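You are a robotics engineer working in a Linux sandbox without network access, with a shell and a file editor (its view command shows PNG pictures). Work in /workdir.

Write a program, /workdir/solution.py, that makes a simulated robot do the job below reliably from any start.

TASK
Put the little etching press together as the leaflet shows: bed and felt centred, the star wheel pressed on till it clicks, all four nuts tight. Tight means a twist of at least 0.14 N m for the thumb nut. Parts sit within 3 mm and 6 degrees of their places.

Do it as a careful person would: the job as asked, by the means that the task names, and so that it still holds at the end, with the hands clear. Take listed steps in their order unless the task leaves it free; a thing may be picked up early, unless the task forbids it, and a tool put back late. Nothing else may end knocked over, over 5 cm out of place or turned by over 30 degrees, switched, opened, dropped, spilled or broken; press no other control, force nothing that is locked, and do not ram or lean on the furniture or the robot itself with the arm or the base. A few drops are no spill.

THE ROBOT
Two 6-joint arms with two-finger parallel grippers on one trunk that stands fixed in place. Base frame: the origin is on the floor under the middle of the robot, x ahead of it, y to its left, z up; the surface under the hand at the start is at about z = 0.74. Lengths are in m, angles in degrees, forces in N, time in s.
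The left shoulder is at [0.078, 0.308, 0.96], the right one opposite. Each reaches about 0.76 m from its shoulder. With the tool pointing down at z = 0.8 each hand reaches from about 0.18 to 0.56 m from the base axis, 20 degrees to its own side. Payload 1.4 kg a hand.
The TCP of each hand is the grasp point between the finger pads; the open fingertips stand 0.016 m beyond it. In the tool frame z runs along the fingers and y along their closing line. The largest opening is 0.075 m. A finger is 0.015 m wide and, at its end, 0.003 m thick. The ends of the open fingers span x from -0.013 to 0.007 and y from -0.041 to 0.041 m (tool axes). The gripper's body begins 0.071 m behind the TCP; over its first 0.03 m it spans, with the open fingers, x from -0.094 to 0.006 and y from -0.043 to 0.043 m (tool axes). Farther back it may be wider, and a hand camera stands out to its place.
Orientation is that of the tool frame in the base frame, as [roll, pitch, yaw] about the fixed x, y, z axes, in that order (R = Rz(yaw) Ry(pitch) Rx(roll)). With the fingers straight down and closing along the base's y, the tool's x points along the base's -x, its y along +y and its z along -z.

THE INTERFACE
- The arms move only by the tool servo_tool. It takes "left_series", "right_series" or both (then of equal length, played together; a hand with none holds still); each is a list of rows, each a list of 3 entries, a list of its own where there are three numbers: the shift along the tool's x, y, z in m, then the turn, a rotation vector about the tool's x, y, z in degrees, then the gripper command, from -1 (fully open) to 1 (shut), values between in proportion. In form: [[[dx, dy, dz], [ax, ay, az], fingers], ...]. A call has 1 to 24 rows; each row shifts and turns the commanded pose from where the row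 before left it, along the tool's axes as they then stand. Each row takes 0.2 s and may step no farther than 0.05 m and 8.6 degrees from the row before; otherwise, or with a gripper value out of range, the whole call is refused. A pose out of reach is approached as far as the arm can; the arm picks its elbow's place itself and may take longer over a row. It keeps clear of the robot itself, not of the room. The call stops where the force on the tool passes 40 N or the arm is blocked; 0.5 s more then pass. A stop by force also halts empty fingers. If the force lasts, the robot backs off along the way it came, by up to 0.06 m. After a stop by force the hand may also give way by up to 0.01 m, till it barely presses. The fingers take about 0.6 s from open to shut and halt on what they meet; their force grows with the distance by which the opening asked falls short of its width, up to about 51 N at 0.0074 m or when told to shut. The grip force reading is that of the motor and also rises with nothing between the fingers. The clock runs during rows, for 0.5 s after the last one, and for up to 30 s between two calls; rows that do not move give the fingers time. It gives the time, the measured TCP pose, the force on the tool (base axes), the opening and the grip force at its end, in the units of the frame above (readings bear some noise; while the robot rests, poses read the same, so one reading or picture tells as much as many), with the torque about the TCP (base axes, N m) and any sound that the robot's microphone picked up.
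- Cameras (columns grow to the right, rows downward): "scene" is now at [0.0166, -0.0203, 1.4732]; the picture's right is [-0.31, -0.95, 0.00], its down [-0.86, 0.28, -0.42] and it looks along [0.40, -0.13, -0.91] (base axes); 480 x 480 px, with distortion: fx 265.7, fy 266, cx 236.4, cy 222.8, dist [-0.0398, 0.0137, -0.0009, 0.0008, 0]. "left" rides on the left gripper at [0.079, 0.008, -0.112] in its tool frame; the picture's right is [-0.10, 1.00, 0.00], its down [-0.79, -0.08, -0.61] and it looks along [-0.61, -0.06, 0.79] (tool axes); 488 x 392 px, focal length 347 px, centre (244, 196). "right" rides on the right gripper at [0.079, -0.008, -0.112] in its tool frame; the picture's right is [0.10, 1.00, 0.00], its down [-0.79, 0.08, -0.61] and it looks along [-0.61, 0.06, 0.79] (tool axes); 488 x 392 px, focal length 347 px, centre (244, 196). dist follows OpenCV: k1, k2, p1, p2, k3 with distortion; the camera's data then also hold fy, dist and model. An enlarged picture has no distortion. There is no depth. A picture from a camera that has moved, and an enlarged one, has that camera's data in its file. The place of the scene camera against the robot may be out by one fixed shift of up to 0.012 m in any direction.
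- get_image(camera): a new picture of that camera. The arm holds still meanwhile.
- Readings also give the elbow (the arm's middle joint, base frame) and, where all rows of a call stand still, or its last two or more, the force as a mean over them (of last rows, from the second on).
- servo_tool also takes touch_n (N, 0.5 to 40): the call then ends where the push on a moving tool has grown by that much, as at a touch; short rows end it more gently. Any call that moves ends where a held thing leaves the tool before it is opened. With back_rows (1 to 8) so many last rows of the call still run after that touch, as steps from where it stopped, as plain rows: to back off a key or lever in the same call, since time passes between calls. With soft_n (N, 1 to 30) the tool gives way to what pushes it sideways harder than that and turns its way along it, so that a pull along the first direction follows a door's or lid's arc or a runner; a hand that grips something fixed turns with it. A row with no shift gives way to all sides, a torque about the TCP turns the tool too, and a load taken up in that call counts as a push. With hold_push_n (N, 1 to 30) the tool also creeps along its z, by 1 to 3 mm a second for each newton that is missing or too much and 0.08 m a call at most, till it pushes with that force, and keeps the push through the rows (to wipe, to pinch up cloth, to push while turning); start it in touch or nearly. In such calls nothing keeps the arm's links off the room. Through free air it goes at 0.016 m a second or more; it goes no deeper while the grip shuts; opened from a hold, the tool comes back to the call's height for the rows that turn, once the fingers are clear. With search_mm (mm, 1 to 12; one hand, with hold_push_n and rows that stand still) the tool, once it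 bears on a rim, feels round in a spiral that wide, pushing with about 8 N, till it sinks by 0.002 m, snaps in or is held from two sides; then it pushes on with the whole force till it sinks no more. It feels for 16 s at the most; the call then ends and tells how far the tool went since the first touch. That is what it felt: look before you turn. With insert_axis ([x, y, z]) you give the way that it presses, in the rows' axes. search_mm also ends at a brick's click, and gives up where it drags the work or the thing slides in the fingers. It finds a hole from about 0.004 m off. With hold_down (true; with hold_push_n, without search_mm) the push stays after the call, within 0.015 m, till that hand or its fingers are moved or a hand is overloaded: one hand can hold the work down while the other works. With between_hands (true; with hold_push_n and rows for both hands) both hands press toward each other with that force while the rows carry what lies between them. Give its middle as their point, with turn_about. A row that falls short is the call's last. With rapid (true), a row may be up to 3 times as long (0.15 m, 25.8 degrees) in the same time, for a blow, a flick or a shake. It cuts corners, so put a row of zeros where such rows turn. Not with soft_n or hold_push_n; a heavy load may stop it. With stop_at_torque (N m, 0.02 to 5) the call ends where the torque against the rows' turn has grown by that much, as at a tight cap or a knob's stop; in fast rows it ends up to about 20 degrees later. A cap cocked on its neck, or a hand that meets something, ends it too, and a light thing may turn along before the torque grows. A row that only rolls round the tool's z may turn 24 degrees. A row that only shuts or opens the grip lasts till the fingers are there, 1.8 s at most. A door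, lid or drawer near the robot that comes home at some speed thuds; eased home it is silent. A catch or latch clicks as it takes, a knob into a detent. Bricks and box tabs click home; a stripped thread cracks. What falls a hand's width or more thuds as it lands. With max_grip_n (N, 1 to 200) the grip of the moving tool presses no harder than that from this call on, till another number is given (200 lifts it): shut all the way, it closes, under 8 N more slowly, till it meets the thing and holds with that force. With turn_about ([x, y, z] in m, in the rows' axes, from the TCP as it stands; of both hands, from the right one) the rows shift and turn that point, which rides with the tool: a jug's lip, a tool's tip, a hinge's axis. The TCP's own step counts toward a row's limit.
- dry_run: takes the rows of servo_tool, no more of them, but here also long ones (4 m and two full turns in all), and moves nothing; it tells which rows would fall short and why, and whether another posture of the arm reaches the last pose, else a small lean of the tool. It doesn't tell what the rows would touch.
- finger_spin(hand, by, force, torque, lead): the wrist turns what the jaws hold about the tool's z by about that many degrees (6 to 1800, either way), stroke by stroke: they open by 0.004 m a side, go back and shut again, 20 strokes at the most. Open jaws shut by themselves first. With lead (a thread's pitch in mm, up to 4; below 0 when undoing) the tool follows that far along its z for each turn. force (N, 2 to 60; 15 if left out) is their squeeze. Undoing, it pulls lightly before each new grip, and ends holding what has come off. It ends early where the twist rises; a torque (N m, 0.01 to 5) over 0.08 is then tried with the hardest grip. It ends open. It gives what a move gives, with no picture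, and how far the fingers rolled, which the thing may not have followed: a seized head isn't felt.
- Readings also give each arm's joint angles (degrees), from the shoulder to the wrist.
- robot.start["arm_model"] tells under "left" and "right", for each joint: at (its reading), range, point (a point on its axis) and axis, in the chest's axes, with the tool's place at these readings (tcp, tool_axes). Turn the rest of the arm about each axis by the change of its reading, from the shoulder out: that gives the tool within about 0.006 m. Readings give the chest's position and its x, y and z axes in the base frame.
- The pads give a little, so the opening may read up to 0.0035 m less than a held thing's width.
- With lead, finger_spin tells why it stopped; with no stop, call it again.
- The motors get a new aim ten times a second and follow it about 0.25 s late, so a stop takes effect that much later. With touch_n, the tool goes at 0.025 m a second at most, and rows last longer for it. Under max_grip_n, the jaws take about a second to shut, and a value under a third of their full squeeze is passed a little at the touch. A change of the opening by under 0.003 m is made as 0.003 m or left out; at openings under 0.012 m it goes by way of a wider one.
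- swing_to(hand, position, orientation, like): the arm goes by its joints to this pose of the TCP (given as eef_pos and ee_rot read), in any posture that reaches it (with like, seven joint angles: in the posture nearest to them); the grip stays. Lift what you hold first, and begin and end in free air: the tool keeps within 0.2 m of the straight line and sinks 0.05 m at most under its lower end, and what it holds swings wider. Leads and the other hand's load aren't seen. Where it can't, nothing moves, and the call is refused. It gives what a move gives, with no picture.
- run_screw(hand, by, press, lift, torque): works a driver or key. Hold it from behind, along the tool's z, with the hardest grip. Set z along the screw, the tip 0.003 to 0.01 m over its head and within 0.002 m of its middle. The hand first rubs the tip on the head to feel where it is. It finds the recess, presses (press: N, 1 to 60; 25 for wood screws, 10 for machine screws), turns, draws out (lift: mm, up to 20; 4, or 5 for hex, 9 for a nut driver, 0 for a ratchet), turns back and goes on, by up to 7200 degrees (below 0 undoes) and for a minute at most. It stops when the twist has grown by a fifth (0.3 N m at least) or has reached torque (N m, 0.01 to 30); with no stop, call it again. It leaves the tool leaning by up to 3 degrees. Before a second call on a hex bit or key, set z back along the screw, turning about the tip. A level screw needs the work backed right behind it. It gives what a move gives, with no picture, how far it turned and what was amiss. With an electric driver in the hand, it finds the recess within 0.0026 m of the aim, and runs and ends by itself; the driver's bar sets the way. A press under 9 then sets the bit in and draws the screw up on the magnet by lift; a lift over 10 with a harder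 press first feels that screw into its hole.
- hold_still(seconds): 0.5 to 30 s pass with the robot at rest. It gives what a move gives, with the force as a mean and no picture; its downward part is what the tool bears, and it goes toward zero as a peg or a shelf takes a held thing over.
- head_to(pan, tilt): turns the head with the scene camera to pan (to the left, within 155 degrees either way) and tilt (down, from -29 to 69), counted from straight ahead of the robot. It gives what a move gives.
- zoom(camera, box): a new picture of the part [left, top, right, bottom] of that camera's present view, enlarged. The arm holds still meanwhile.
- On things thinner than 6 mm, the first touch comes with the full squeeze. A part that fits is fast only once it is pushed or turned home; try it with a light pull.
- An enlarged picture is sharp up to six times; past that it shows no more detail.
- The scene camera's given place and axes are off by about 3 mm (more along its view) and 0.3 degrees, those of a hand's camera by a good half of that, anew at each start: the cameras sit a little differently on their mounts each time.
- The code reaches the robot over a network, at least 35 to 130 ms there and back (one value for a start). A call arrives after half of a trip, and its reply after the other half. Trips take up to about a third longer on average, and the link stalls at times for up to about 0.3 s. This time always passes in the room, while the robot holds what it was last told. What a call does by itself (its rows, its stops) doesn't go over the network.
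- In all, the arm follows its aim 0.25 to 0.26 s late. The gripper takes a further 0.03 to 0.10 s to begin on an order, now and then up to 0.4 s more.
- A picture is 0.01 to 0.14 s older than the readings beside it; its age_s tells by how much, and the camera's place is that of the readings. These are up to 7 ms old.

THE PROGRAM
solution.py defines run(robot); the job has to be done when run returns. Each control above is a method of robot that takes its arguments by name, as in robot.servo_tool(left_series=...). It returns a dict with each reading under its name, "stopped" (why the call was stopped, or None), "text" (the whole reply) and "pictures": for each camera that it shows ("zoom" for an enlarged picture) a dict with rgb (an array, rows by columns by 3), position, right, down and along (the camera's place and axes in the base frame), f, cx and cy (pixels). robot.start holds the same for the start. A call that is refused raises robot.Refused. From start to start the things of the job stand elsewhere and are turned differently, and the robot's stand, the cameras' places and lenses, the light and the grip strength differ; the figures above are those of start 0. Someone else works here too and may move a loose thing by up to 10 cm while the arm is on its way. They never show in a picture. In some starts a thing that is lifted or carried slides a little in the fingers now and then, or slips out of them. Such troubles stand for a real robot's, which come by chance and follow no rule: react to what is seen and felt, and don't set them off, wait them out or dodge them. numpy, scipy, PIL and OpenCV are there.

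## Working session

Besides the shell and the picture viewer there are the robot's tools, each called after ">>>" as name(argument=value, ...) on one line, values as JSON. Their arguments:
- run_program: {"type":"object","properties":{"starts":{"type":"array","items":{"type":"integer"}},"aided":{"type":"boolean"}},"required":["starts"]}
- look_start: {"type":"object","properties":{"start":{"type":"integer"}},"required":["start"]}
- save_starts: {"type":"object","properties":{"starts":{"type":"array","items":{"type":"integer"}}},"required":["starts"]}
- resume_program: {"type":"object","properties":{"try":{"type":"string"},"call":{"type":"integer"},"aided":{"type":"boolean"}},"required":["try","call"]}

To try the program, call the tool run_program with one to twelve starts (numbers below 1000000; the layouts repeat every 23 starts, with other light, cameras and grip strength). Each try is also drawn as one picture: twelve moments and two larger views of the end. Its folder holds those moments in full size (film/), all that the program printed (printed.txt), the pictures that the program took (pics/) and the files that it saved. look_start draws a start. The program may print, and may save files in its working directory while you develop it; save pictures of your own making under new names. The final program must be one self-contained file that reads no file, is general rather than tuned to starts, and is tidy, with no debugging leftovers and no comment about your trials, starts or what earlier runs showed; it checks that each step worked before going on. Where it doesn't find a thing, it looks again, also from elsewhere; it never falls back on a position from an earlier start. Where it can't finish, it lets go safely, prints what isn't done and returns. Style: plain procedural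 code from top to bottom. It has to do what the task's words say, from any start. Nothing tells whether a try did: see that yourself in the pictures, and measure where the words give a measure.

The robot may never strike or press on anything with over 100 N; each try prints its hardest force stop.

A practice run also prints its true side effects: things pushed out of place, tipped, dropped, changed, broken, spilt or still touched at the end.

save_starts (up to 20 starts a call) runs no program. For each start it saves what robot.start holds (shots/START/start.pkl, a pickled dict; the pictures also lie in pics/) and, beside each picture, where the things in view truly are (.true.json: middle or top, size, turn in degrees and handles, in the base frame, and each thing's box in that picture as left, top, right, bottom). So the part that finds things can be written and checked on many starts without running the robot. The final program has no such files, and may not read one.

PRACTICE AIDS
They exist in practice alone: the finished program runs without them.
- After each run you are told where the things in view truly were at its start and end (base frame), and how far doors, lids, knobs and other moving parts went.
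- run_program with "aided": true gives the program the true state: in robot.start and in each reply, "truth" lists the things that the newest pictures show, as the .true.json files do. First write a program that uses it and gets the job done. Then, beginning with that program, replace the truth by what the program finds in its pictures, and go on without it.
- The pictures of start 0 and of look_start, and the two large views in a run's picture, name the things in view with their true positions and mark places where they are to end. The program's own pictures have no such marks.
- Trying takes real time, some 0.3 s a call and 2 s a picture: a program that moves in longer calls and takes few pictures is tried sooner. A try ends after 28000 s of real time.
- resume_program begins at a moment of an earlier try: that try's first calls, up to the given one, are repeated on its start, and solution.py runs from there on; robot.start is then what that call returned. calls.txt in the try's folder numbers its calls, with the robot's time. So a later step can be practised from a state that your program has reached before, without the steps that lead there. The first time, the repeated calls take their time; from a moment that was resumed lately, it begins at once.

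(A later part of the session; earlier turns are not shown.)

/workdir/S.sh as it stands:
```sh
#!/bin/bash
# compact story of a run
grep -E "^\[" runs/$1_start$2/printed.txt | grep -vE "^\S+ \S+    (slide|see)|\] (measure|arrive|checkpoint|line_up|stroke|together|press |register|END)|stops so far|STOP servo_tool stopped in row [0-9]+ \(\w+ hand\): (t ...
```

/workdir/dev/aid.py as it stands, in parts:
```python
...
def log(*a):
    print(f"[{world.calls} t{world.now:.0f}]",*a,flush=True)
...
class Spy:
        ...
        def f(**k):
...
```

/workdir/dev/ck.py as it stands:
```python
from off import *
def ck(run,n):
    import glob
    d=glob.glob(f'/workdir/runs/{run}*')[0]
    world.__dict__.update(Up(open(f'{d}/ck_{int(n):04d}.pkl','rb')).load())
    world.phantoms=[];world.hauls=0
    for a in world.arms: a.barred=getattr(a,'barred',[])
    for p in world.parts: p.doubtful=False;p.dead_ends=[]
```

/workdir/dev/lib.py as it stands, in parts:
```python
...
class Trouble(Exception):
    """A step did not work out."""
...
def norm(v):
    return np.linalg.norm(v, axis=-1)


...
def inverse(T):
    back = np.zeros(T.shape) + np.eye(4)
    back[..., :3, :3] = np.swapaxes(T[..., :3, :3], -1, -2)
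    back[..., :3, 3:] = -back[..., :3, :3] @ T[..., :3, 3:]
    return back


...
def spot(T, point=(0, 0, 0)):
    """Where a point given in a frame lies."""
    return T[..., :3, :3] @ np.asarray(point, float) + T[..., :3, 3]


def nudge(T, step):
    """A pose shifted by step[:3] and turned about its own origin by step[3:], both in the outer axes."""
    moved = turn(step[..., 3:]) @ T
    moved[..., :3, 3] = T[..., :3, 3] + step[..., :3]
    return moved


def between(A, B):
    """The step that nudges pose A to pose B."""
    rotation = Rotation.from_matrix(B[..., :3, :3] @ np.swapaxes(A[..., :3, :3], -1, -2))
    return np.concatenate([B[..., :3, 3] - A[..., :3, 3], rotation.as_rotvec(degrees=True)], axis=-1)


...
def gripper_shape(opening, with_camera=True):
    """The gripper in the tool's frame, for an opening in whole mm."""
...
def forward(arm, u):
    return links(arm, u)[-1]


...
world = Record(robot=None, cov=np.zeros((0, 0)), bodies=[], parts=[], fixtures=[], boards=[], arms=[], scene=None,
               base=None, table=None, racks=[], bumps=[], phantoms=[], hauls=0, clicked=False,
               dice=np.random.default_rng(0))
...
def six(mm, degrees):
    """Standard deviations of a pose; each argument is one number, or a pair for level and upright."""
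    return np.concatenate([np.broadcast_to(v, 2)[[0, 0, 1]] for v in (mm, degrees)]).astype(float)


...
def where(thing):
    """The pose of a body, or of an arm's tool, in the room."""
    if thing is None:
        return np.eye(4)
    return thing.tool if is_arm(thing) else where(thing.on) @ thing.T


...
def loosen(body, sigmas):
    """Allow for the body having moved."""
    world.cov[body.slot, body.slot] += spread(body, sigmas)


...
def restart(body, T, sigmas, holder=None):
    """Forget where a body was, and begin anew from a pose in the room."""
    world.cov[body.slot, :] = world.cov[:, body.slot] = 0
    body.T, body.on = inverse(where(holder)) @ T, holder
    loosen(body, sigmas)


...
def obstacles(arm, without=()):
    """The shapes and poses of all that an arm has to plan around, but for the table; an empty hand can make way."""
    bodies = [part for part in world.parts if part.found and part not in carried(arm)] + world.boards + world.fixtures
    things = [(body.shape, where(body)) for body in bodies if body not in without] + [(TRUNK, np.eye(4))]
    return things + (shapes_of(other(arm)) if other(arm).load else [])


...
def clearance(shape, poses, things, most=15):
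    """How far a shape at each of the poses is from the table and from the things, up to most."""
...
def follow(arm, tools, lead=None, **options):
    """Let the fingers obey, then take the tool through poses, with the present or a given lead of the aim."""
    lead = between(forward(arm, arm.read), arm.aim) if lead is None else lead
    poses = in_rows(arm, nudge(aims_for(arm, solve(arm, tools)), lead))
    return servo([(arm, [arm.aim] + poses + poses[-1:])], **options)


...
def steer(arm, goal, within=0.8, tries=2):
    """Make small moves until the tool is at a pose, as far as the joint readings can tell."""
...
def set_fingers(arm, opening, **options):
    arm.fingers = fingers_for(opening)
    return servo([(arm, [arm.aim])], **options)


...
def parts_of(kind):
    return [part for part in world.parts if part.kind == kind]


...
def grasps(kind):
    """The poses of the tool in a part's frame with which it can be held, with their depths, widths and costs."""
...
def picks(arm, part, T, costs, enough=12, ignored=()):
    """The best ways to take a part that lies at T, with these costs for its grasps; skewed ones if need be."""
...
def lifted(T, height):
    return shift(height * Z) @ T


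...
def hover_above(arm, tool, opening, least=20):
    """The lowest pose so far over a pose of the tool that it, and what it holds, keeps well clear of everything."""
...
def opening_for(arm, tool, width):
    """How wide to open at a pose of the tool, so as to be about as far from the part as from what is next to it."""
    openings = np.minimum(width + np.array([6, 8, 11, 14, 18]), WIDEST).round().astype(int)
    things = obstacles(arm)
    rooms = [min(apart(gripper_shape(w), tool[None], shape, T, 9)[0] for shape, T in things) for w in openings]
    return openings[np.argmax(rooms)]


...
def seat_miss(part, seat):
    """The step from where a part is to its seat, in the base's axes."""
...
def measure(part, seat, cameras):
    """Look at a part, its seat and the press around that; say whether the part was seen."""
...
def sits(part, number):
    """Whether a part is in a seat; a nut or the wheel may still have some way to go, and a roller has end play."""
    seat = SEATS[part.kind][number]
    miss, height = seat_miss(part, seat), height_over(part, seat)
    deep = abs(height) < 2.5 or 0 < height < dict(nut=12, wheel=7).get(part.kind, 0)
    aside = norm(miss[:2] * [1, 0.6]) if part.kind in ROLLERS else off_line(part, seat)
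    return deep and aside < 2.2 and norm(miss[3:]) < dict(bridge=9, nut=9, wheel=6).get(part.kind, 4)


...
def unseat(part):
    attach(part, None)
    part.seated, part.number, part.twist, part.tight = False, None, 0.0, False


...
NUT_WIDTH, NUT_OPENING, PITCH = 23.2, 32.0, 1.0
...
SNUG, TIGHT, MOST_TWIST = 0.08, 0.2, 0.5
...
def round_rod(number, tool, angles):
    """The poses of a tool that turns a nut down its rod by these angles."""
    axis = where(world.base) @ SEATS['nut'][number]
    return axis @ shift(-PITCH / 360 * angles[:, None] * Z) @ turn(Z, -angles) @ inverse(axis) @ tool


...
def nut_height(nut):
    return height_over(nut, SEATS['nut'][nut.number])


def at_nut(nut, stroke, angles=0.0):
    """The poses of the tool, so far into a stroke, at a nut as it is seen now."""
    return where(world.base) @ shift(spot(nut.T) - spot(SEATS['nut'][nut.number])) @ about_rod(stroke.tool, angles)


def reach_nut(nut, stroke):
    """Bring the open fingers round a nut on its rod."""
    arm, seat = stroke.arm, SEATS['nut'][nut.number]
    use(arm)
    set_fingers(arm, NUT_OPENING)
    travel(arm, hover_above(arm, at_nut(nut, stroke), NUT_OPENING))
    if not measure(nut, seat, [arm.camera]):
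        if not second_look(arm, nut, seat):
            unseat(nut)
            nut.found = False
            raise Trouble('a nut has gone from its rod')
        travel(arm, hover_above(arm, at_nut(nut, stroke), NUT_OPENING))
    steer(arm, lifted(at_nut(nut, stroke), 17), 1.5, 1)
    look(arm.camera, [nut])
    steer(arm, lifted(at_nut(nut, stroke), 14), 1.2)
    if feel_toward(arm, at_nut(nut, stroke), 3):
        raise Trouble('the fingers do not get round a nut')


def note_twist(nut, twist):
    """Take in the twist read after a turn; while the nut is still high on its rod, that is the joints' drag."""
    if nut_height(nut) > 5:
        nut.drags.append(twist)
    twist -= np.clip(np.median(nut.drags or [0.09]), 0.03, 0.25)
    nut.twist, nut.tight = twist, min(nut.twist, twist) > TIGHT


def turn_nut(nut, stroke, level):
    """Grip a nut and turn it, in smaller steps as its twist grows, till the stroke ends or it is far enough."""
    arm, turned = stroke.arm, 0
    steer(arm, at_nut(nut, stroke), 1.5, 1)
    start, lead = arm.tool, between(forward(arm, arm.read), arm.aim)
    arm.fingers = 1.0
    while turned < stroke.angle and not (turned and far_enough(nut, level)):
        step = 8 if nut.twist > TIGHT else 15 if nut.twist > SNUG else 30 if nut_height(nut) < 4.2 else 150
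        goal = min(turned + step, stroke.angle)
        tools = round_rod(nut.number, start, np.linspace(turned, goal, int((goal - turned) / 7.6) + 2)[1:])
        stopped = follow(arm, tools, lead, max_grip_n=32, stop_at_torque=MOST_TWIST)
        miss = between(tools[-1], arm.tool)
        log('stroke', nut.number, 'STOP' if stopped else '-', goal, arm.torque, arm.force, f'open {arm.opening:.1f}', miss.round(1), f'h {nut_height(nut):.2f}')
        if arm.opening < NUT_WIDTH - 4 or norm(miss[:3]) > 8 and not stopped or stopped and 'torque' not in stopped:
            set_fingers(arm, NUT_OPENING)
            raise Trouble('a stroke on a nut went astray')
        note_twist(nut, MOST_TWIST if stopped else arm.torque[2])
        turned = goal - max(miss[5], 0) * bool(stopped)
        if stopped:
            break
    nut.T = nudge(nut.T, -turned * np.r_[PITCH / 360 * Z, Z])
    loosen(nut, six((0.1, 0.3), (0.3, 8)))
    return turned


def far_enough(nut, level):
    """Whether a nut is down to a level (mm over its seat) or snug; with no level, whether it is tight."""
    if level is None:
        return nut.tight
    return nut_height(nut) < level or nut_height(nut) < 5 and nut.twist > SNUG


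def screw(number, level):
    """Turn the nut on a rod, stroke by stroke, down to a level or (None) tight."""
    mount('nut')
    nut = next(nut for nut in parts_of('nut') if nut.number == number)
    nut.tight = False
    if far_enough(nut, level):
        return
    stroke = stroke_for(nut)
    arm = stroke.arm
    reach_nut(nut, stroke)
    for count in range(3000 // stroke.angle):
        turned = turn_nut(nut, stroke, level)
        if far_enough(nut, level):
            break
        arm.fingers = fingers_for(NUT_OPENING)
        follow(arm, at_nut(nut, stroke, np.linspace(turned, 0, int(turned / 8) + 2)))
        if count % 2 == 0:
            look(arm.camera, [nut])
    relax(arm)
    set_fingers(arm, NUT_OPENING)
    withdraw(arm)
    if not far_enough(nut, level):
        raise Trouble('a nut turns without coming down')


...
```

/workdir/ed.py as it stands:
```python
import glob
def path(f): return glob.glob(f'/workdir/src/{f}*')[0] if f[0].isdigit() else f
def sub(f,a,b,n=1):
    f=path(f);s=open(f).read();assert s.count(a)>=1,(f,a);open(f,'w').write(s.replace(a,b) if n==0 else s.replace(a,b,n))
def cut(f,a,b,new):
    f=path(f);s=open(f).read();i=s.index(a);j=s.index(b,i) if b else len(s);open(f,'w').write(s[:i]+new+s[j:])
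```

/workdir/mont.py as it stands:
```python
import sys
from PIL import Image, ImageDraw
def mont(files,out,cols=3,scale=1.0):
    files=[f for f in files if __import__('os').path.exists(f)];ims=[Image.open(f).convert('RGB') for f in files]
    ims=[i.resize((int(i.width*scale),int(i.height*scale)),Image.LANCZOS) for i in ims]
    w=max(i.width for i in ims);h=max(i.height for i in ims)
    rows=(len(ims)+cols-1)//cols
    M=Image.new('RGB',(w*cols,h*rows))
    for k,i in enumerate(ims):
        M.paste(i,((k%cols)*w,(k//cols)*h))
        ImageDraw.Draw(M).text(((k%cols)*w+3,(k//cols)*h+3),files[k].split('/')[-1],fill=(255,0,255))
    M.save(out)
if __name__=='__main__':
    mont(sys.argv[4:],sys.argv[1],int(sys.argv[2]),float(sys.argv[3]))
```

```bash
cd /workdir; grep -n "twist" src/*.py | grep -v "^src/87"; python3 - <<'E'
from ed import *
cut('87','def note_twist','def far_enough','''def note_twist(nut, twist):
    """Take in the twist read after a turn; while the nut is still high on its rod, that is the joints' drag."""
    if nut_height(nut) > 5:
        nut.drags.append(twist)
    nut.twists = nut.twists[-9:] + [twist - np.clip(np.median(nut.drags or [0.09]), 0.03, 0.25)]
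    nut.tight = sum(twist > TIGHT for twist in nut.twists) > 1


def last_twist(nut):
    """The greatest of a nut's last twists, for the twist dips where the fingers ride over its corners."""
    return max(nut.twists[-3:], default=0)


def turn_nut(nut, stroke, level, squeeze):
    """Grip a nut and turn it, in smaller steps as its twist grows, till the stroke ends or it is far enough."""
    arm, turned = stroke.arm, 0
    steer(arm, at_nut(nut, stroke), 1.5, 1)
    if norm(between(arm.tool, at_nut(nut, stroke))[:3]) > 9:
        raise Trouble('the fingers have caught on a nut')
    start, lead = arm.tool, between(forward(arm, arm.read), arm.aim)
    arm.fingers = 1.0
    while turned < stroke.angle and not (turned and far_enough(nut, level)):
        step = 7 if last_twist(nut) > SNUG else 26 if nut_height(nut) < 4.2 else 150
        goal = turned + step if turned + step < stroke.angle - 4 else stroke.angle
        tools = round_rod(nut.number, start, np.linspace(turned, goal, int((goal - turned) / 7.6) + 2)[1:])
        stopped = follow(arm, tools, lead, max_grip_n=squeeze, stop_at_torque=MOST_TWIST)
        miss = between(tools[-1], arm.tool)
        log('stroke', nut.number, 'STOP' if stopped else '-', goal, arm.torque, arm.force, f'open {arm.opening:.1f}', miss.round(1), f'h {nut_height(nut):.2f}')
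        if arm.opening < NUT_WIDTH - 4 or norm(miss[:3]) > 8 and not stopped or stopped and 'torque' not in stopped:
            set_fingers(arm, NUT_OPENING)
            raise Trouble('a stroke on a nut went astray')
        note_twist(nut, MOST_TWIST if stopped else arm.torque[2])
        turned = goal - max(miss[5], 0) * bool(stopped)
        if stopped:
            break
    nut.T = nudge(nut.T, -turned * np.r_[PITCH / 360 * Z, Z])
    loosen(nut, six((0.1, 0.3), (0.3, 8)))
    return turned


''')
sub('87',"nut_height(nut) < 5 and nut.twist > SNUG","nut_height(nut) < 5 and last_twist(nut) > SNUG")
sub('87',"    nut.tight = False\n","    nut.tight, nut.twists = False, [last_twist(nut)]\n")
sub('87',"""        turned = turn_nut(nut, stroke, level)
""","""        slipping = count > 0 and np.median(nut.twists) > SNUG
        turned = turn_nut(nut, stroke, level, 42 if slipping else 32)
""")
sub('87',"""    if not measure(nut, seat, [arm.camera]):
""","""    if not measure(nut, seat, [arm.camera]):
        restart(nut, where(world.base) @ nudge(nut.T, seat_miss(nut, seat) * [1, 1, 0, 1, 1, 0]), six(1.5, (2, 10)), world.base)
""")
sub('85',"part.seated, part.number, part.twist, part.tight = False, None, 0.0, False","part.seated, part.number, part.twists, part.tight = False, None, [], False")
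sub('85',"""    return deep and aside < 2.2 and""","""    play = 5 if part.kind == 'nut' and height < 5 else 2.2
    return deep and aside < play and""")
E
grep -n "twist=" src/*.py; W=125 ./S.sh 042 72 "screw|pull"
```

```text
src/65_survey.py:18:                                        twist=0.0, drags=[], tight=False))
src/85_seat.py:218:    part.seated, part.number, part.twist, part.tight = False, None, 0.0, False
src/65_survey.py:18:                                        twist=0.0, drags=[], tight=False))
[30 t69] [[86.1 86.1]
[30 t69] better_stances [([ 440., 110., -120.]), array([452., 110., -75.])] cpu3
[43 t129] grip base left True cost 6.1 open 9.9 hold [-77. 35. 56. 179. -0. 16.] lean 10 
[53 t150] grip base right True cost 5.8 open 9.9 hold [ 85. -35. 53. -169. -0. 62.] lean 40 
[66 t173] haul miss [ 2.3 5.6 -0. -0. -0. 0.6] 
[66 t173] better_stances [] 
[77 t201] grip cheek left True cost 2.6 open 32.3 hold [-23. 7. 109. 104. 104. -38.] lean 40 
[89 t218] enter True side 0 miss [ 0.1 -0.6 -128. 0. -0.3 -0. ] 
[95 t222] lower False drop 0.0 miss [ 0. -0.5 -121.9 3.7 -0.2 -0.5] 
[110 t249] enter True side 0 miss [ -0. -2.3 -127.6 -0.1 -0.2 -0. ] 
[114 t256] lower True drop 0.0 miss [ 0.9 -1.8 0.3 -0.1 -0.3 -0.4] 
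[119 t261] release 0 [('cheek', ([ 0.5, -0.6, -0.6, -0.1, 0. , -0.4]))] 
[131 t284] grip cheek left True cost 2.6 open 32.3 hold [-23. 7. 109. 104. 104. -38.] lean 40 
[144 t303] enter True side 0 miss [ 0.3 -1.6 -128.3 -0.4 -0.1 -0.3] 
[148 t310] lower True drop 0.0 miss [ 0.5 -1.1 -0.1 0.3 0.1 -0.3] 
[153 t315] release 1 [('cheek', ([ 0.3, 0.3, -0.6, -0.1, 0.2, 0. ]))] 
[164 t336] grip guide left True cost 7.1 open 12.5 hold [ 0. -1. 15. 127. 127. -0.] lean 2 
[178 t361] creep None [ 0.2 -0.4 -2.8 0.2 -0.2 -0.2] F [-4. 3.6 3. ] 
[180 t361] enter True side -1 miss [-0.4 0.3 -2.3 0.3 0. -0.3] 
[183 t363] lower True drop 0.0 miss [-0.3 0.5 -1.7 0.7 0. -0.2] 
[188 t368] release 0 [('guide', ([ 0. , 0.6, 0. , -0. , 0. , -0. ]))] 
[199 t388] grip guide left True cost 8.4 open 12.5 hold [ 0. 7. 15. 127. 127. -0.] lean 2 
[210 t405] creep None [ 0.6 -0.2 -1.6 -0.2 0.2 0.1] F [-5.9 1.6 -0.2] 
[212 t405] enter True side -1 miss [ 0.2 -0.3 -2.7 0.7 0. 0. ] 
[215 t407] lower True drop 0.0 miss [-0.2 1. 0.2 0.5 0. 0.1] 
[220 t411] release 1 [('guide', ([-0. , 0.4, 0. , -0. , 0. , 0. ]))] 
[232 t439] grip drive right True cost 17.5 open 29.3 hold [ 0. -11. 12. -122. 122. 11.] lean 11 
[244 t460] creep None [ 0.2 -1.2 -1.4 -0.2 0.1 0.1] F [ 5.2 4. -4.4] 
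[246 t460] enter True side 1 miss [ -0.1 0.3 -69.4 0.2 0. -0. ] 
[252 t465] lower True drop 30.0 miss [ 1. -0.6 -31.1 0.1 0. -0.6] cpu4
[258 t472] release 0 [('drive', ([ 0. , 0.6, 0. , 0. , 0. , -0. ]))] 
[271 t509] grip nut left True cost 10.0 open 22.4 hold [ 1. 3. 15. 99. -129. 18.] lean 19 
[283 t528] put_down [420. 616. 747. 0. 0. 60.] 
[283 t528] set_aside True nut [421. 615. 747. 2. 1. 60.] cpu7
[294 t550] grip wheel right True cost 14.1 open 20.1 hold [ -2. -2. 36. -144. -60. -53.] lean 39 
[303 t563] follow_base False [ 444. 102. 744. -0. 0. -121.] 
[313 t578] enter False side 0 miss [ 3.2 12.9 2.2 2.3 0. -1.2] 
[315 t578] lower False drop 0.0 miss [ 1.3 13.4 4.9 1.2 0. -0.8] 
[333 t614] enter False side 0 miss [ 3.1 11.8 0.5 1.7 0. -1.1] 
[335 t614] lower False drop 0.0 miss [ 2.3 12.5 2.3 1.4 0. -1.1] 
[346 t630] enter True side 0 miss [ 1.1 1.6 -0.3 0.7 0. -0.4] 
[349 t631] lower True drop 0.0 miss [ 0.7 1.7 0.5 0.6 0. -0.3] 
[365 t659] hold_down True F [-3.29 1.83 19.96] 
[371 t666] TEXT heard: snap
[382 t685] release 0 [('wheel', ([-0.7, 0.5, -0.7, 0.3, 0. , -0.2]))] 
[382 t685] set_aside False bed [ 647. -158. 762. -0. 0. 88.] 
[394 t710] grip felt right True cost 34.1 open 53.6 hold [ -1. -0. 15. 180. 0. 0.] lean 1 
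[404 t725] put_down [ 468. -428. 742. 0. 0. 180.] 
[404 t725] set_aside True felt [ 468. -428. 742. -1. -2. -180.] 
[404 t725] set_aside False bed [ 647. -158. 761. -0. 0. 88.] 
[415 t747] draw_nearer None bed [ 607. -145. 761. 1. 3. 52.] 
[420 t754] follow_base False [ 445. 101. 745. -0. 0. -121.] 
[431 t776] grip bed right True cost 11.5 open 55.1 hold [-65. 0. 13. 0. 140. -0.] lean 40 
[445 t802] enter True side 0 miss [ 0.3 -0.4 -41.8 -0.1 0.3 0.4] 
[448 t805] lower True drop 0.0 miss [ 4.5 0. -0.2 -0.1 -0.7 0.1] 
[449 t809] creep None [-2.8 -1.9 -1.6 -0.4 0.2 0.3] F [-1.3 0.4 0.6] 
[452 t814] creep None [-0. -3. -1.1 -0.2 -0.1 -0.1] F [ 0.8 -0.7 -0.6] 
[455 t818] creep None [-2.4 -1.8 -1.1 -0.3 -0. 0.3] F [-0.4 0.5 1.6] 
[462 t823] release 0 [('bed', ([ 0.7, -0.3, -0.1, -0.1, -0.1, 0.1]))] 
[472 t843] grip felt right True cost 18.2 open 53.2 hold [ 59. 0. 16. 169. -0. -62.] lean 40 
[484 t865] enter True side 0 miss [ -0. -0.2 -31.8 0.1 0.2 0.2] 
[487 t867] lower True drop 4.0 miss [-0.2 0.4 -2.7 0.2 0.3 0.4] 
[492 t872] release 0 [('felt', ([-2. , 0.8, 0. , -0. , -0.2, 0.3]))] 
[503 t893] grip top right True cost 4.8 open 29.3 hold [ 0. 5. 11. 116. 116. -21.] lean 21 
[516 t916] creep None [ 0.1 -0.7 -0.5 -0. -0.3 -0.1] F [ 0. -1. -5.1] 
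[518 t916] enter True side 1 miss [ -0.2 0.1 -24.1 0.5 0. -0.1] 
[525 t921] lower True drop 5.0 miss [ 0.4 0.3 -5.5 -0.5 0. -0.4] cpu3
[530 t926] release 0 [('top', ([ 0. , 0.5, 0. , -0. , 0. , 0. ]))] 
[542 t956] grip block left True cost 6.9 open 22.0 hold [ -2. 0. 17. 0. 180. 0.] lean 1 
[555 t978] enter True side 0 miss [-1.8 -0.1 -7.8 -0.1 0.5 -0.1] 
[558 t979] lower True drop 2.0 miss [-0.8 0.5 -0.5 0.3 -0. -0.3] 
[562 t983] release 0 [('block', ([ 0.8, 0.3, -0.1, -0.2, -1.5, -0.4]))] 
[572 t1009] grip block left True cost 6.2 open 19.0 hold [ 0. 12. 13. 104. -104. 38.] lean 49 
[581 t1023] put_down [444. 364. 763. 0. 0. 30.] 
[581 t1023] set_aside True block [444. 363. 763. 0. 0. 31.] cpu6
[590 t1038] grip block left True cost 0.8 open 22.0 hold [ -2. 0. 17. 0. 180. 0.] lean 1 
[602 t1058] enter False side 0 miss [ 0.6 0.2 -17.3 0.1 -0.4 0.3] 
[604 t1058] lower False drop 0.0 miss [ 1.4 1.3 -17.2 0.2 -0.6 0.2] 
[621 t1092] enter True side 0 miss [-1. -1. -7.4 0.1 0. 0. ] 
[624 t1094] lower False drop 0.0 miss [-0.4 -0.3 -7.3 -0.6 -0.4 0.2] 
[634 t1106] enter True side 0 miss [-0.8 0.8 -5.7 0. -0.1 0.2] 
[637 t1107] lower True drop 0.0 miss [-0.8 0.8 1.9 -0.3 -0.1 0. ] 
[642 t1112] release 1 [('block', ([ 0.5, -0.2, 0.5, 1.1, -1.8, 2.2]))] 
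[653 t1137] grip bridge left True cost 24.2 open 15.2 hold [-11. 0. 12. 0. 130. 0.] lean 51 
[666 t1160] put_down [ 396. -296. 754. 0. 0. -60.] 
[666 t1160] set_aside True bridge [ 400. -302. 754. 0. 0. -60.] cpu3
[674 t1178] follow_base False [ 445. 102. 745. -0. 0. -121.] 
[684 t1195] grip bridge right True cost 9.9 open 15.2 hold [ 19. 0. 12. -174. -0. 47.] lean 24 
[697 t1214] enter True side 0 miss [ 0.6 0. -4.8 -0.1 -0.1 0.3] 
[704 t1219] lower True drop 0.0 miss [ 0.8 0.2 0.3 0.5 -0.2 0.4] 
[709 t1223] release 0 [('bridge', ([0.2, 0.3, 0.1, 0.5, 0.7, 0.3]))] 
[721 t1252] grip bridge left True cost 8.6 open 14.8 hold [ 1. 0. 14. 180. 0. 0.] lean 2 
[732 t1269] enter True side 0 miss [-0.6 -0.7 -4.6 0.1 -0. -0. ] 
[735 t1270] lower True drop 0.0 miss [-0.8 0.8 1. -0. -0. -0.3] 
[740 t1275] release 1 [('bridge', ([-0.4, 0.1, -0.1, -0. , 0.1, -0.1]))] 
[750 t1294] grip nut left True cost 6.2 open 22.4 hold [ -1. 5. 15. 99. 129. -18.] lean 19 
[764 t1316] enter True side 0 miss [ 0. 0.8 -9.1 -0.5 -0.2 0. ] 
[766 t1316] lower True drop 6.5 miss [-1.5 1.6 -9.5 -4.3 -5.1 0. ] 
[786 t1356] enter True side 0 miss [-0.9 0.9 -8.6 0.1 0.1 0. ] 
[788 t1356] lower True drop 6.5 miss [-1.5 1.5 -9.5 -4.9 -3.9 0. ] 
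[792 t1369] TROUBLE the nut has turned too far in the fingers 
[802 t1389] put_down [444. 592. 747. 0. 0. 30.] 
[812 t1409] grip nut left True cost 6.5 open 22.8 hold [ -1. 5. 15. 99. 129. -18.] lean 19 
[826 t1432] enter True side 0 miss [ -1. -0. -10.2 -0.4 0.2 0. ] 
[827 t1432] follow_load nut [ 1. 0. 13. -106. -124. 22.] 
[828 t1432] lower True drop 6.5 miss [-1.4 1.2 -8.9 0.1 0.1 0. ] 
[840 t1456] release 0 [('nut', ([-0.2, 0.2, -7.8, 0. , 0.4, 0. ]))] 
[850 t1472] grip nut left True cost 5.3 open 22.4 hold [ -1. 3. 16. 105. 136. -9.] lean 9 
[863 t1493] enter True side 0 miss [-0.2 0.4 -8.2 -0. -0.2 0. ] 
[865 t1493] lower True drop 6.5 miss [-0.5 0.8 -8.6 0.1 0.2 0. ] 
[873 t1506] release 1 [('nut', ([-0.2, 0.5, -7.5, 0.1, 0.1, 0. ]))] 
[885 t1529] grip nut left True cost 10.5 open 22.4 hold [ 5. 5. 14. 151. 63. -41.] lean 24 
[899 t1550] enter True side 0 miss [-0.2 0.2 -8.6 0.1 -0.5 0. ] 
[901 t1550] lower True drop 6.5 miss [-1.2 1.7 -7.3 0.2 -0.1 0. ] 
[909 t1561] release 2 [('nut', ([-0. , 0.3, -7.4, -0.1, -0.1, 0. ]))] 
[919 t1588] grip nut left True cost 12.0 open 22.4 hold [ 3. 10. 9. 104. 80. -60.] lean 29 
[930 t1604] put_down [480. 556. 749. 22. 28. 132.] 
[930 t1604] set_aside True nut [482. 557. 747. 1. -0. 134.] cpu7
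[939 t1618] grip nut left True cost 4.6 open 22.8 hold [ 3. 1. 16. 177. 23. -15.] lean 9 
[952 t1637] enter True side 0 miss [ 0.1 0.3 -7.3 0.1 -0.2 0. ] 
[954 t1637] lower True drop 6.5 miss [-0.1 0.7 -7.4 0.3 -0.1 0. ] 
[962 t1650] release 3 [('nut', ([ 0.7, 0.5, -7.4, -0.3, -0.1, 0. ]))] 
[1224 t2337] centre [[2.4, 0.4, 0.0], [4.6, -0.9, 0.0]]
[1229 t2348] STOP stopped in row 8 (left hand): the force on the tool passed its limit at 54 N (the readings are from after t
[1230 t2349] STOP stopped in row 3 (left hand): the force on the tool passed its limit at 47 N (the readings are from after t
[1232 t2350] STOP stopped in row 3 (left hand): the force on the tool passed its limit at 59 N (the readings are from after t
[1233 t2352] STOP stopped in row 3 (left hand): the force on the tool passed its limit at 67 N (the readings are from after t
[1234 t2353] STOP stopped in row 3 (left hand): the force on the tool passed its limit at 56 N (the readings are from after t
[1242 t2373] centre [[2.4, 0.1, 0.0], [4.6, -0.8, 0.0]]
[1274 t2426] centre [[-1.7, 1.2, 0.0], [0.4, 0.4, 0.0]]
[1568 t2910] centre [[-1.6, 1.2, 0.0], [0.1, 0.7, 0.0]]
[1568 t2910] cpu 244 rss 568
```

```bash
cd /workdir; sed -i 's/twist=0.0, drags=\[\]/twists=[], drags=[]/' src/65_survey.py; grep -E "^\[" runs/042_start72/printed.txt | awk -F'[][ ]' '($2>=1222 && $2<=1276)' | grep -vE "checkpoint|stops so far" | grep -vE "see \w+ (cheek|bridge|drive)" | cut -c1-330; ls runs/042_start72/ | awk -F_ '$2>=1220 && $2<1280'; cat src/75*
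```

```text
[1223 t2331]    see left base True 0.68 n638 s1.6 [-1.   1.7  0.   0.2  0.1  0.1] 
[1223 t2331]    see left felt True 0.83 n125 s1.7 [ 0.4  0.6 -0.4 -0.2 -0.1 -0.1] 
[1223 t2331]    see left bed True 0.81 n219 s0.3 [ 0.1 -0.2 -0.2  0.4  1.   0.1] 
[1223 t2331] measure True bed miss [-2.4 -0.4  0.3  0.8  0.   0.1] in hand  
[1224 t2337] centre [[2.4, 0.4, 0.0], [4.6, -0.9, 0.0]]
[1228 t2345]    see left bed True 0.85 n111 s1.1 [-2.2  1.1 -0.1 -0.3 -0.1 -0.2] 
[1229 t2348]   STOP servo_tool stopped in row 8 (left hand): the force on the tool passed its limit at 54 N (the readings are from after the stop)
[1229 t2348]    slide left miss [  5.5   3.1 -56.8   4.4  -0.8  -2.1] F [-1.1  3.8  8.2]
[1230 t2349]   STOP servo_tool stopped in row 3 (left hand): the force on the tool passed its limit at 47 N (the readings are from after the stop)
[1230 t2349] arrive [  5.3   2.5 -67.2   5.9  -0.5  -2.8] 
[1231 t2349]    see left bed True 0.84 n113 s1.2 [-0.9 -2.8 -1.5 -0.3  0.4 -0.4] 
[1232 t2350]   STOP servo_tool stopped in row 3 (left hand): the force on the tool passed its limit at 59 N (the readings are from after the stop)
[1232 t2350] arrive [  4.9  -0.8 -75.3   6.8  -0.1  -3.7] 
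[1233 t2352]   STOP servo_tool stopped in row 3 (left hand): the force on the tool passed its limit at 67 N (the readings are from after the stop)
[1233 t2352] arrive [  4.7  -1.1 -74.8   7.6  -0.9  -3.7] 
[1234 t2353]   STOP servo_tool stopped in row 3 (left hand): the force on the tool passed its limit at 56 N (the readings are from after the stop)
[1234 t2353] arrive [  4.1  -0.9 -74.3   7.6  -1.2  -3.8] 
[1235 t2354]   STOP servo_tool stopped in row 3 (left hand): touch
[1235 t2354]    slide left miss [  4.9  -1.1 -92.2   7.6  -1.   -3.6] F [-5.5  1.9  0.6]
[1236 t2355]    slide left miss [ 1.1  0.7  1.7 -0.4 -0.2  0.3] F [-4.3  1.2 -1. ]
[1239 t2362]    see scene base True 0.73 n656 s1.2 [-2.5 -0.4  3.9 -0.   0.1 -0.1] 
[1239 t2362]    see scene felt True 0.72 n189 s1.7 [-3.  -1.1  4.   0.4  0.2  0.1] 
[1239 t2362]    see scene bed True 0.85 n240 s1.2 [ 3.9  2.  -1.4  0.6 -1.3  0.6] 
[1239 t2362] measure True bed miss [-2.4 -0.3  0.7 -0.  -0.6  0.2] in hand  
[1241 t2368]    see left base True 0.69 n703 s2.1 [-0.7  1.7  0.   0.1  0.1  0.3] 
[1241 t2368]    see left felt True 0.81 n133 s1.5 [ 0.6  0.5 -0.1 -0.1 -0.1 -0. ] 
[1241 t2368]    see left bed True 0.80 n212 s2.3 [ 0.3 -0.2  0.2 -0.2  0.8  0. ] 
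[1241 t2368] measure True bed miss [-2.4 -0.1  0.2  0.4 -0.2  0.3] in hand  
[1242 t2373] centre [[2.4, 0.1, 0.0], [4.6, -0.8, 0.0]]
[1246 t2381]    see left bed True 0.86 n112 s0.9 [-1.6  1.  -0.4 -0.2  0.2 -0.1] 
[1247 t2383]    slide left miss [ 1.7  0.9 -1.3 -0.3 -0.2  0.3] F [ 0.3 -0.9  1.1]
[1248 t2386] arrive [ 2.4  1.7  0.2 -0.3  0.2  0.2] 
[1249 t2386]    see left bed True 0.83 n98 s1.0 [ 0.4 -0.8 -2.7 -0.1 -1.  -0.8] 
[1250 t2388] arrive [-0.2 -0.6  0.3  0.2 -0.3 -0.1] 
[1251 t2390]    slide left miss [ 0.1  0.7  0.1  0.1 -0.2  0.1] F [-1.1  0.7  1.2]
[1253 t2391]    see left base False 0.00 n0  
[1253 t2391]    see left felt True 0.87 n85 s1.0 [-0.1 -0.2 -0.7 -0.   0.  -0.1] 
[1253 t2391]    see left bed True 0.86 n63 s0.9 [ 0.3  0.4  0.2 -0.1 -0.   0.3] 
[1254 t2391]    see scene base True 0.71 n619 s1.7 [-2.1  0.3  2.9 -0.1  0.1  0. ] 
[1254 t2391]    see scene felt True 0.84 n142 s1.3 [-11.2  -2.   15.9  -2.6  -0.4  -0.9] 
[1254 t2391]    see scene bed True 0.84 n196 s3.0 [ 0.6 -0.9  2.5 -0.2  0.1  0.4] 
[1254 t2391] measure True bed miss [-2.5  0.2  0.8 -0.5 -0.2  0.6] in hand  
[1255 t2394]    slide left miss [ 2.3  1.4  0.3 -0.1 -0.2 -0.2] F [-6.  -1.1  0.3]
[1256 t2394]    see left base False 0.00 n0  
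[1256 t2394]    see left felt True 0.86 n86 s1.9 [ 1.3  0.5 -0.   0.4  0.3  0.4] 
[1256 t2394]    see left bed True 0.86 n96 s1.1 [-0.2 -0.  -0.2 -0.3  0.2  0. ] 
[1257 t2394]    see scene base True 0.71 n618 s1.6 [-2.2 -0.3  2.8 -0.1  0.1 -0.1] 
[1257 t2394]    see scene felt True 0.81 n158 s1.2 [-11.5  -3.4  16.1  -0.3  -0.4  -0.2] 
[1257 t2394]    see scene bed True 0.82 n217 s3.2 [ 0.1 -1.2  1.1  0.2 -0.2  0.2] 
[1257 t2394] measure True bed miss [-1.5  0.4  0.6 -0.5 -0.   0.5] in hand  
[1258 t2396]    slide left miss [ 0.7  0.4 -0.1 -0.  -0.1  0. ] F [-6.  -0.9  1. ]
[1259 t2396]    see left base False 0.00 n0  
[1259 t2396]    see left felt True 0.85 n89 s2.0 [0.8 0.9 1.1 0.4 0.4 0.2] 
[1259 t2396]    see left bed True 0.86 n99 s1.0 [-0.   0.3 -0.2 -0.1  0.1 -0.1] 
[1260 t2396]    see scene base True 0.72 n624 s1.6 [-2.4 -0.3  3.4 -0.1  0.1 -0.1] 
[1260 t2396]    see scene felt True 0.85 n135 s1.3 [-12.   -3.3  16.7  -0.3  -0.   -0.3] 
[1260 t2396]    see scene bed True 0.84 n195 s2.7 [ 0.3 -1.   0.4  0.1 -0.1  0.2] 
[1260 t2396] measure True bed miss [ 0.4  0.1  0.5 -0.5  0.   0.6] in hand  
[1261 t2398]    slide left miss [ 0.4  0.4  0.2 -0.  -0.2  0.1] F [-7.   0.7  2.7]
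[1262 t2398]    see left base False 0.00 n0  
[1262 t2398]    see left felt True 0.85 n91 s1.9 [0.7 1.  1.1 0.5 0.3 0.2] 
[1262 t2398]    see left bed True 0.85 n101 s1.6 [-0.1  0.5 -0.4 -0.1  0.2 -0.3] 
[1263 t2398]    see scene base True 0.71 n630 s1.7 [-2.5 -0.2  3.4 -0.1  0.1 -0.1] 
[1263 t2398]    see scene felt True 0.73 n179 s2.6 [-11.9  -3.   17.   -0.2  -0.1  -0.4] 
[1263 t2398]    see scene bed True 0.84 n194 s2.5 [ 1.1 -0.6 -0.6  0.1 -0.1  0.1] 
[1263 t2398] measure True bed miss [ 0.7 -0.1  0.3 -0.5  0.1  0.8] in hand  
[1266 t2405]    slide left miss [-0.7 -0.2  3.6 -0.   0.3 -0. ] F [-2.   0.6 -1. ]
[1269 t2412]    see scene base True 0.72 n661 s1.3 [-2.5 -0.2  3.6 -0.   0.1 -0.1] 
[1269 t2412]    see scene felt True 0.71 n192 s1.6 [-11.3  -2.3  18.   -0.   -0.2  -0.4] 
[1269 t2412]    see scene bed True 0.84 n290 s1.9 [ 1.1  0.3  0.6  0.2 -0.1 -0. ] 
[1269 t2412] measure True bed miss [ 1.6 -0.7  0.2 -0.5  0.   0.8] in hand  
[1272 t2419]    see left base True 0.69 n530 s3.2 [-1.4  2.1 -0.4  0.4  0.3 -0.1] 
[1272 t2419]    see left felt True 0.82 n182 s0.9 [ 0.5 -0.4  1.8  2.1  0.6  0.6] 
[1272 t2419]    see left bed True 0.85 n234 s2.2 [ 0.7 -0.2  0.1  0.1  0.2 -0. ] 
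[1272 t2419] measure True bed miss [ 1.7 -1.2  0.1 -0.4  0.   0.8] in hand  
[1274 t2426] centre [[-1.7, 1.2, 0.0], [0.4, 0.4, 0.0]]
[1274 t2426] screw 0 1.7
v_1221_scene_bed.jpg
v_1223_left_bed.jpg
v_1228_left_bed.jpg
v_1231_left_bed.jpg
v_1239_scene_bed.jpg
v_1241_left_bed.jpg
v_1246_left_bed.jpg
v_1249_left_bed.jpg
v_1253_left_bed.jpg
v_1254_scene_bed.jpg
v_1256_left_bed.jpg
v_1257_scene_bed.jpg
v_1259_left_bed.jpg
v_1260_scene_bed.jpg
v_1262_left_bed.jpg
v_1263_scene_bed.jpg
v_1269_scene_bed.jpg
v_1272_left_bed.jpg
v_1278_left_nut.jpg


# ---------------------------------------------------------------- taking and letting go

SQUEEZE = dict(felt=6, nut=25)


def lifted(T, height):
    return shift(height * Z) @ T


def use(arm):
    """Get the other arm out of the way."""
    if not other(arm).load:
        park(other(arm))


def hover_above(arm, tool, opening, least=20):
    """The lowest pose so far over a pose of the tool that it, and what it holds, keeps well clear of everything."""
    heights = np.arange(0, 186, 5)
    poses, things = lifted(tool, heights[:, None]), obstacles(arm)
    room = clearance(gripper_shape(round(opening)), poses, things, 12)
    if arm.load:
        room = np.minimum(room, clearance(arm.load.shape, poses @ arm.load.T, things, 12))
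    margins = leeway(arm, poses)
    in_reach = np.minimum.accumulate(margins) > min(1, margins[0] - 1)
    return poses[np.where(in_reach, room + 10 * heights.clip(max=least), -np.inf).argmax()]


def opening_for(arm, tool, width):
    """How wide to open at a pose of the tool, so as to be about as far from the part as from what is next to it."""
    openings = np.minimum(width + np.array([6, 8, 11, 14, 18]), WIDEST).round().astype(int)
    things = obstacles(arm)
    rooms = [min(apart(gripper_shape(w), tool[None], shape, T, 9)[0] for shape, T in things) for w in openings]
    return openings[np.argmax(rooms)]


def note_bump(pick):
    """Remember where the fingertips were when a grasp failed."""
    world.bumps += list(fingertips(pick.arm.tool, pick.span).reshape(2, 2, 3).mean(0))


def reach_for(part, pick):
    """Bring the open fingers round a part; False if it is not where it was expected."""
    arm, planned = pick.arm, where(part)

    def target():
        return (where(part) if part is world.base else nearest_twin(part.kind, where(part), planned)) @ pick.hold

    use(arm)
    opening = opening_for(arm, target(), pick.span)
    set_fingers(arm, opening)
    travel(arm, hover_above(arm, target(), opening))
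    if part is not world.base:
        loosen(part, six((2, 1), (1, 2)))
    if not look(arm.camera, [part]):
        part.found = part.seated
        search(zoom(arm.camera, np.zeros(2), arm.camera.size), [part], 0.66)
        world.phantoms.append(spot(planned))
        return False
    if not alike(part.kind, where(part), planned, 14, 12) or leeway(arm, target()) < 0:
        return False
    poses = shift(np.arange(8, spot(arm.tool)[2] - spot(target())[2] + 9, 2.)[:, None] * Z) @ target()
    room = clearance(gripper_shape(round(pick.width - 4)), poses, [(part.shape, where(part))], 5)
    over = 8 + 2 * (np.flatnonzero(room < 4).max(initial=-1) + 1)
    run_up = plan_run_up(arm, target(), Z)
    slide(arm, lifted(target(), over + 14))
    arrive(arm, lifted(target(), over + 4), run_up)
    look(arm.camera, [part])
    for _ in range(3):
        if arrive(arm, lifted(target(), over - 2), run_up) < 1:
            break
    if feel_toward(arm, target(), 3):
        note_bump(pick)
        slide(arm, lifted(arm.tool, over))
        loosen(part, six((3, 1), (2, 5)))
        return False
    steer(arm, target(), 1.8, 1)
    pick.closing = (target() @ inverse(pick.hold) @ pick.square)[:3, 1]
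    pick.middle = spot(target() @ inverse(pick.hold) @ pick.square, PINCH)
    return True


def grip(part, pick):
    """Take hold of a part; False if that did not work."""
    arm = pick.arm
    if not reach_for(part, pick):
        return False
    opening = arm.opening
    set_fingers(arm, 0, max_grip_n=SQUEEZE.get(part.kind, 200))
    if not -7 < arm.opening - pick.width < 3:
        note_bump(pick)
        set_fingers(arm, opening)
        slide(arm, hover_above(arm, arm.tool, opening))
        loosen(part, six((5, 1), (3, 10)))
        return False
    attach(part, arm)
    arm.load, arm.width, arm.gripped = part, pick.width, arm.opening
    if part is not world.base:
        middle = spot(inverse(arm.tool), pick.middle)
        part.T = shift(middle * [1, 0, 1]) @ turn(swing(arm.tool[:3, :3].T @ pick.closing, Y)) @ shift(-middle) @ part.T
    loosen(part, np.array([0.8, 1.2, 0.8, 2, 2, 2]))
    return True


def let_go(arm, onto, spare=8):
    """Open the fingers a little; the part stays on the base or (None) in the room."""
    relax(arm)
    part, arm.load = arm.load, None
    attach(part, onto)
    loosen(part, six(1.5, 2))
    set_fingers(arm, min(arm.width + spare, WIDEST))


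def withdraw(arm):
    """Take a hand up until it is well clear; empty fingers first go back along themselves where that is freer."""
    steps = np.arange(3, 31, 3)[:, None]
    up, back = (room_along(arm, solve(arm, shift(steps * way) @ arm.tool), 3, False).min() for way in (Z, -arm.tool[:3, 2]))
    if back > up + 1 and not arm.load:
        slide(arm, arm.tool @ shift(-25 * Z), 8)
    slide(arm, hover_above(arm, arm.tool, arm.opening, 30), 6 if arm.load else 8)


def take(part, pick):
    """Grip a part, lift it and see how it sits in the fingers; False if that did not work."""
    if not grip(part, pick):
        return False
    part.source = where(part)
    withdraw(pick.arm)
    unsettle(pick.arm)
    look(pick.arm.camera, [part])
    return True


def put_down(arm, T):
    """Set the load down on the table or a board, at about the pose T."""
    part = arm.load
    travel(arm, lifted(T, 25) @ inverse(part.T))
    look(arm.camera, [part])
    T = nearest_twin(part.kind, T, where(part))
    slide(arm, lifted(T, 8) @ inverse(part.T))
    feel_toward(arm, lifted(T, -4) @ inverse(part.T), 2)
    let_go(arm, None)
    withdraw(arm)
    rest = lying(part.kind, fallen(part, where(part)))[0]
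    racked = part.kind in RACKED and spot(where(part))[2] > spot(rest)[2] + 5 and over_board(rest)
    restart(part, where(part) if racked else rest, six((4, 2 if racked else 0.5), (2, 6)))
    part.found = bool(look(arm.camera, [part]))


def shunned_by_base():
    """The room round the base, as shapes and poses, in which nothing is to be put down."""
    return [(make_shape([box(-135, 135, -125, 85, 0, 150)], 50), where(world.base))]


def set_aside(part, shunned, B, most=np.inf):
    """Try to move a loose part to a free place from which it can best be taken to the base at B.

    False if there is no way to do so that costs less than most.
    """
    places = free_places(part, shunned)
    if not len(places):
        return False
    part.dead_ends.append(where(part))
    onward = onward_costs(part, places, B)
    best = Record(cost=most, pick=None)
    for pick in detour_picks(part, places, onward)[:16]:
        plan = place_plan(pick.arm, part, pick.square, pick.width, places, onward) if pick.cost < best.cost - 3 else None
        if plan and max(pick.cost, pick.own + plan.cost) < best.cost:
            best = Record(cost=max(pick.cost, pick.own + plan.cost), pick=pick)
    if best.pick and take(part, best.pick):
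        put_away(best.pick.arm, places, onward)
    return bool(best.pick)


def put_away(arm, places, onward):
    """Put the load down at the best of the places, or else where it came from."""
    plan = place_plan(arm, arm.load, inverse(arm.load.T), arm.width, places, onward)
    put_down(arm, plan.T if plan else arm.load.source)


def stow(arm):
    """Put the load down where it can best be taken up again."""
    places = free_places(arm.load, shunned_by_base())
    if not len(places):
        return put_down(arm, arm.load.source)
    put_away(arm, places, onward_costs(arm.load, places, where(world.base)))


def loose_parts():
    return [part for part in world.parts[1:] if part.found and part.on is None]


def take_costs(part, places):
    """The cost of reaching a part at each of the places, whatever lies around it."""
    index = np.arange(len(grasps(part.kind).costs))
    return np.min([lying_costs(arm, part.kind, places, index).min(1) for arm in world.arms], axis=0)


def descent(opening, tools):
    """The gripper's shape, and its poses on the way down to these."""
    return gripper_shape(round(opening)), np.concatenate([lifted(tools, height) for height in (0, 15, 35)])


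def open_picks(part, B):
    """Ways to take a part, best straight to its seat, if no other loose ones lay around; each with the room that it needs."""
    T, found = where(part), []
    for arm in world.arms:
        for costs in (seat_costs(arm, part.kind, open_seats(part.kind)[0], B), NO_WAY + grasps(part.kind).costs):
            found += picks(arm, part, T, costs, 60, loose_parts())
    return [Record(cost=pick.cost, room=[descent(pick.span + 7, T @ pick.hold[None])]) for pick in found]


def hooks(part):
    """Ways to swing an end of a long, flat part nearer with the shut fingers behind it, each with the room that it needs."""
    T, found = where(part), []
    level = inverse(T) @ shift(spot(T)) @ turn(Z, yaw_of(T))
    corners = apply(inverse(level), part.shape.corners)
    half, floor = corners.max(0), ground(spot(T)[None])[0] - spot(T)[2]
    finger_room = make_shape([box(-22, 22, -half[1] - 14, half[1] + 14, -half[2], half[2])], 20)
    for end, side, angle in itertools.product(SIGNS, SIGNS, (27, 36, 45)):
        pivot = shift(-0.55 * end * half[0] * X)
        path = level @ pivot @ turn(Z, -end * side * np.linspace(0, angle, angle // 2)) @ inverse(pivot)
        swings = path @ inverse(level)
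        likely = T @ swings[-3:-2]
        nearer = spot(T)[0] - spot(likely[0])[0]
        if nearer <= 0:
            continue
        cost = min(onward_costs(part, likely, where(world.base))[0], 20 + take_costs(part, likely)[0]) + angle / 8 - nearer / 20
        room = [(part.shape, T @ swings[::-3]), (finger_room, T @ path[-1:] @ shift(end * (half[0] - 22) * X))]
        edge = corners[side * corners[:, 1] > half[1] - 1, 2].max()
        low = max(min(half[2] - 6.5, edge - 3), floor + 1.5)
        for arm, lean, roll in itertools.product(world.arms, range(10, 51, 10), (0, 90, -90)):
            tip = [end * (half[0] - 14), side * (half[1] + 2.5 + (edge - low) * np.tan(lean * RAD)), low]
            tools = path @ shift(tip) @ pointing(90 * side, lean) @ shift([-3 if roll else -7, 0, -16]) @ turn(Z, roll)
            reach = reach_cost(arm, T @ tools, [25 * Z]).max()
            if reach < np.inf and clearance(gripper_shape(0), T @ tools[::2], obstacles(arm, loose_parts())).min() > 0.3:
                found.append(Record(arm=arm, tools=tools, swing=swings[-1], room=room + [descent(0, T @ tools[::4])],
                                    cost=cost + reach + lean / 20 + 4 * bool(roll)))
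    return found


def draw_nearer(part, hook):
    """Swing a flat part that is out of reach toward the robot, unless it is not where it was expected."""
    arm, planned = hook.arm, where(part)
    use(arm)
    set_fingers(arm, 0, max_grip_n=15)
    travel(arm, lifted(planned @ hook.tools[0], 25))
    for height in (14, 8):
        loosen(part, six((2, 1), (1, 2)))
        part.found = bool(look(arm.camera, [part]))
        if not part.found or not alike(part.kind, where(part), planned, 14, 12):
            return
        T = nearest_twin(part.kind, where(part), planned)
        steer(arm, lifted(T @ hook.tools[0], height))
    feel_toward(arm, T @ hook.tools[0], 3)
    follow(arm, T @ hook.tools[1:], touch_n=14)
    withdraw(arm)
    restart(part, T @ hook.swing, six(10, 10))
    part.found = False


def lying_in(room):
    """The loose parts that lie in a room, which is given as shapes with their poses."""
    return [part for part in loose_parts() if any(apart(shape, poses, part.shape, where(part), 5).min() < 3 for shape, poses in room)]


def work_free(part, shunned, B, waiting):
    """Set a part aside, or draw it nearer, or do so to one that hinders this and is not waiting; False if nothing works."""
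    far = part.kind in RAISED and take_costs(part, where(part)[None])[0] > 4
    if set_aside(part, shunned, B, 55 if far else NO_WAY):
        return True
    plans, tried = hooks(part) if far else open_picks(part, B), list(waiting)
    for plan in plans:
        plan.hinderers = [neighbour for neighbour in lying_in(plan.room) if neighbour is not part]
        plan.cost += sum(30 if neighbour in waiting else 10 for neighbour in plan.hinderers)
    plans.sort(key=lambda plan: plan.cost)
    for plan in itertools.takewhile(lambda plan: plan.hinderers, plans):
        for neighbour in plan.hinderers:
            if neighbour not in tried and len(waiting) < 2:
                tried.append(neighbour)
                if work_free(neighbour, shunned + [(shape, T) for shape, poses in plan.room for T in poses], B, waiting + [part]):
                    return True
    free = [plan for plan in plans if far and not plan.hinderers]
    if not free and set_aside(part, shunned, B):
        return True
    if far and plans:
        draw_nearer(part, (free or plans)[0])
    return far and bool(plans)


def get_at(parts, shunned, B):
    """Do the next thing toward setting one of some parts aside; if there is none, have them looked for anew."""
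    if not any(work_free(part, shunned, B, []) for part in parts):
        world.phantoms += [spot(where(part)) for part in parts if part.doubtful]
        for part in parts:
            part.found = False
        raise Trouble(f'no way to take the {parts[0].kind}')
```

```bash
cd /workdir; R=runs/042_start72; python3 mont.py /tmp/m.png 2 1.2 $R/v_1228_left_bed.jpg $R/v_1231_left_bed.jpg $R/v_1246_left_bed.jpg $R/v_1249_left_bed.jpg; ls $R | grep ck_ | awk -F_ '$2>=1150 && $2<1300'; cat > dev/t20.py <<'E'
from ck import *
import glob
ck('042_start72',sorted(int(f[-8:-4]) for f in glob.glob('/workdir/runs/042_start72/ck_*') if int(f[-8:-4])<1224)[-1])
bed=parts_of('bed')[0]
options = [pick for arm in world.arms for pick in picks(arm, bed, where(bed), grasps('bed').costs)]
B=where(world.base)
for p in sorted(options,key=lambda p:p.cost)[:6]:
    t=where(bed)@p.hold
    print(p.arm.name,round(p.cost,1),between(np.eye(4),inverse(B)@t).round(0),'z',(inverse(B)@t)[:3,2].round(2),'x',(inverse(B)@t)[:3,0].round(2))
    op=opening_for(p.arm,t,p.span)
    hs=np.arange(0,150,10)
    print('   open',op,clearance(gripper_shape(round(op)),lifted(t,hs[:,None]),obstacles(p.arm,[bed]),20).round(0))
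    print('   hover',spot(hover_above(p.arm,t,op))[2]-spot(t)[2])
E
cd dev; python3 t20.py
```

```text
ck_1152.pkl
ck_1218.pkl
left 5.9 [  54.    0.   82.   -0. -170.   -1.] z [-0.17  0.01 -0.98] x [-0.98  0.    0.17]
   open 67 [ 5.  5.  5.  5.  5.  5.  5.  5.  3.  3.  7. 15. 20. 20. 20.]
   hover 105.0
left 5.9 [  54.    0.   82.   -0. -170.   -1.] z [-0.17  0.01 -0.98] x [-0.98  0.    0.17]
   open 67 [ 5.  5.  5.  5.  5.  5.  5.  5.  3.  3.  7. 15. 20. 20. 20.]
   hover 105.0
left 6.0 [ -56.    1.   82. -179.    0.  -16.] z [ 0.17  0.01 -0.98] x [ 0.98 -0.    0.17]
   open 67 [ 4.  5.  5.  6.  6.  6.  6.  6.  6.  6.  7. 17. 20. 20. 20.]
   hover 105.0
left 6.0 [ -56.    1.   82. -179.    0.  -16.] z [ 0.17  0.01 -0.98] x [ 0.98 -0.    0.17]
   open 67 [ 4.  5.  5.  6.  6.  6.  6.  6.  6.  6.  7. 17. 20. 20. 20.]
   hover 105.0
left 6.2 [  56.    0.   82.   -0. -160.   -1.] z [-0.34  0.01 -0.94] x [-0.94  0.    0.34]
   open 64 [ 3.  3.  3.  4.  4.  4.  5.  4.  2.  2.  9. 15. 20. 20. 20.]
   hover 105.0
left 6.2 [  56.    0.   82.   -0. -160.   -1.] z [-0.34  0.01 -0.94] x [-0.94  0.    0.34]
   open 64 [ 3.  3.  3.  4.  4.  4.  5.  4.  2.  2.  9. 15. 20. 20. 20.]
   hover 105.0
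```

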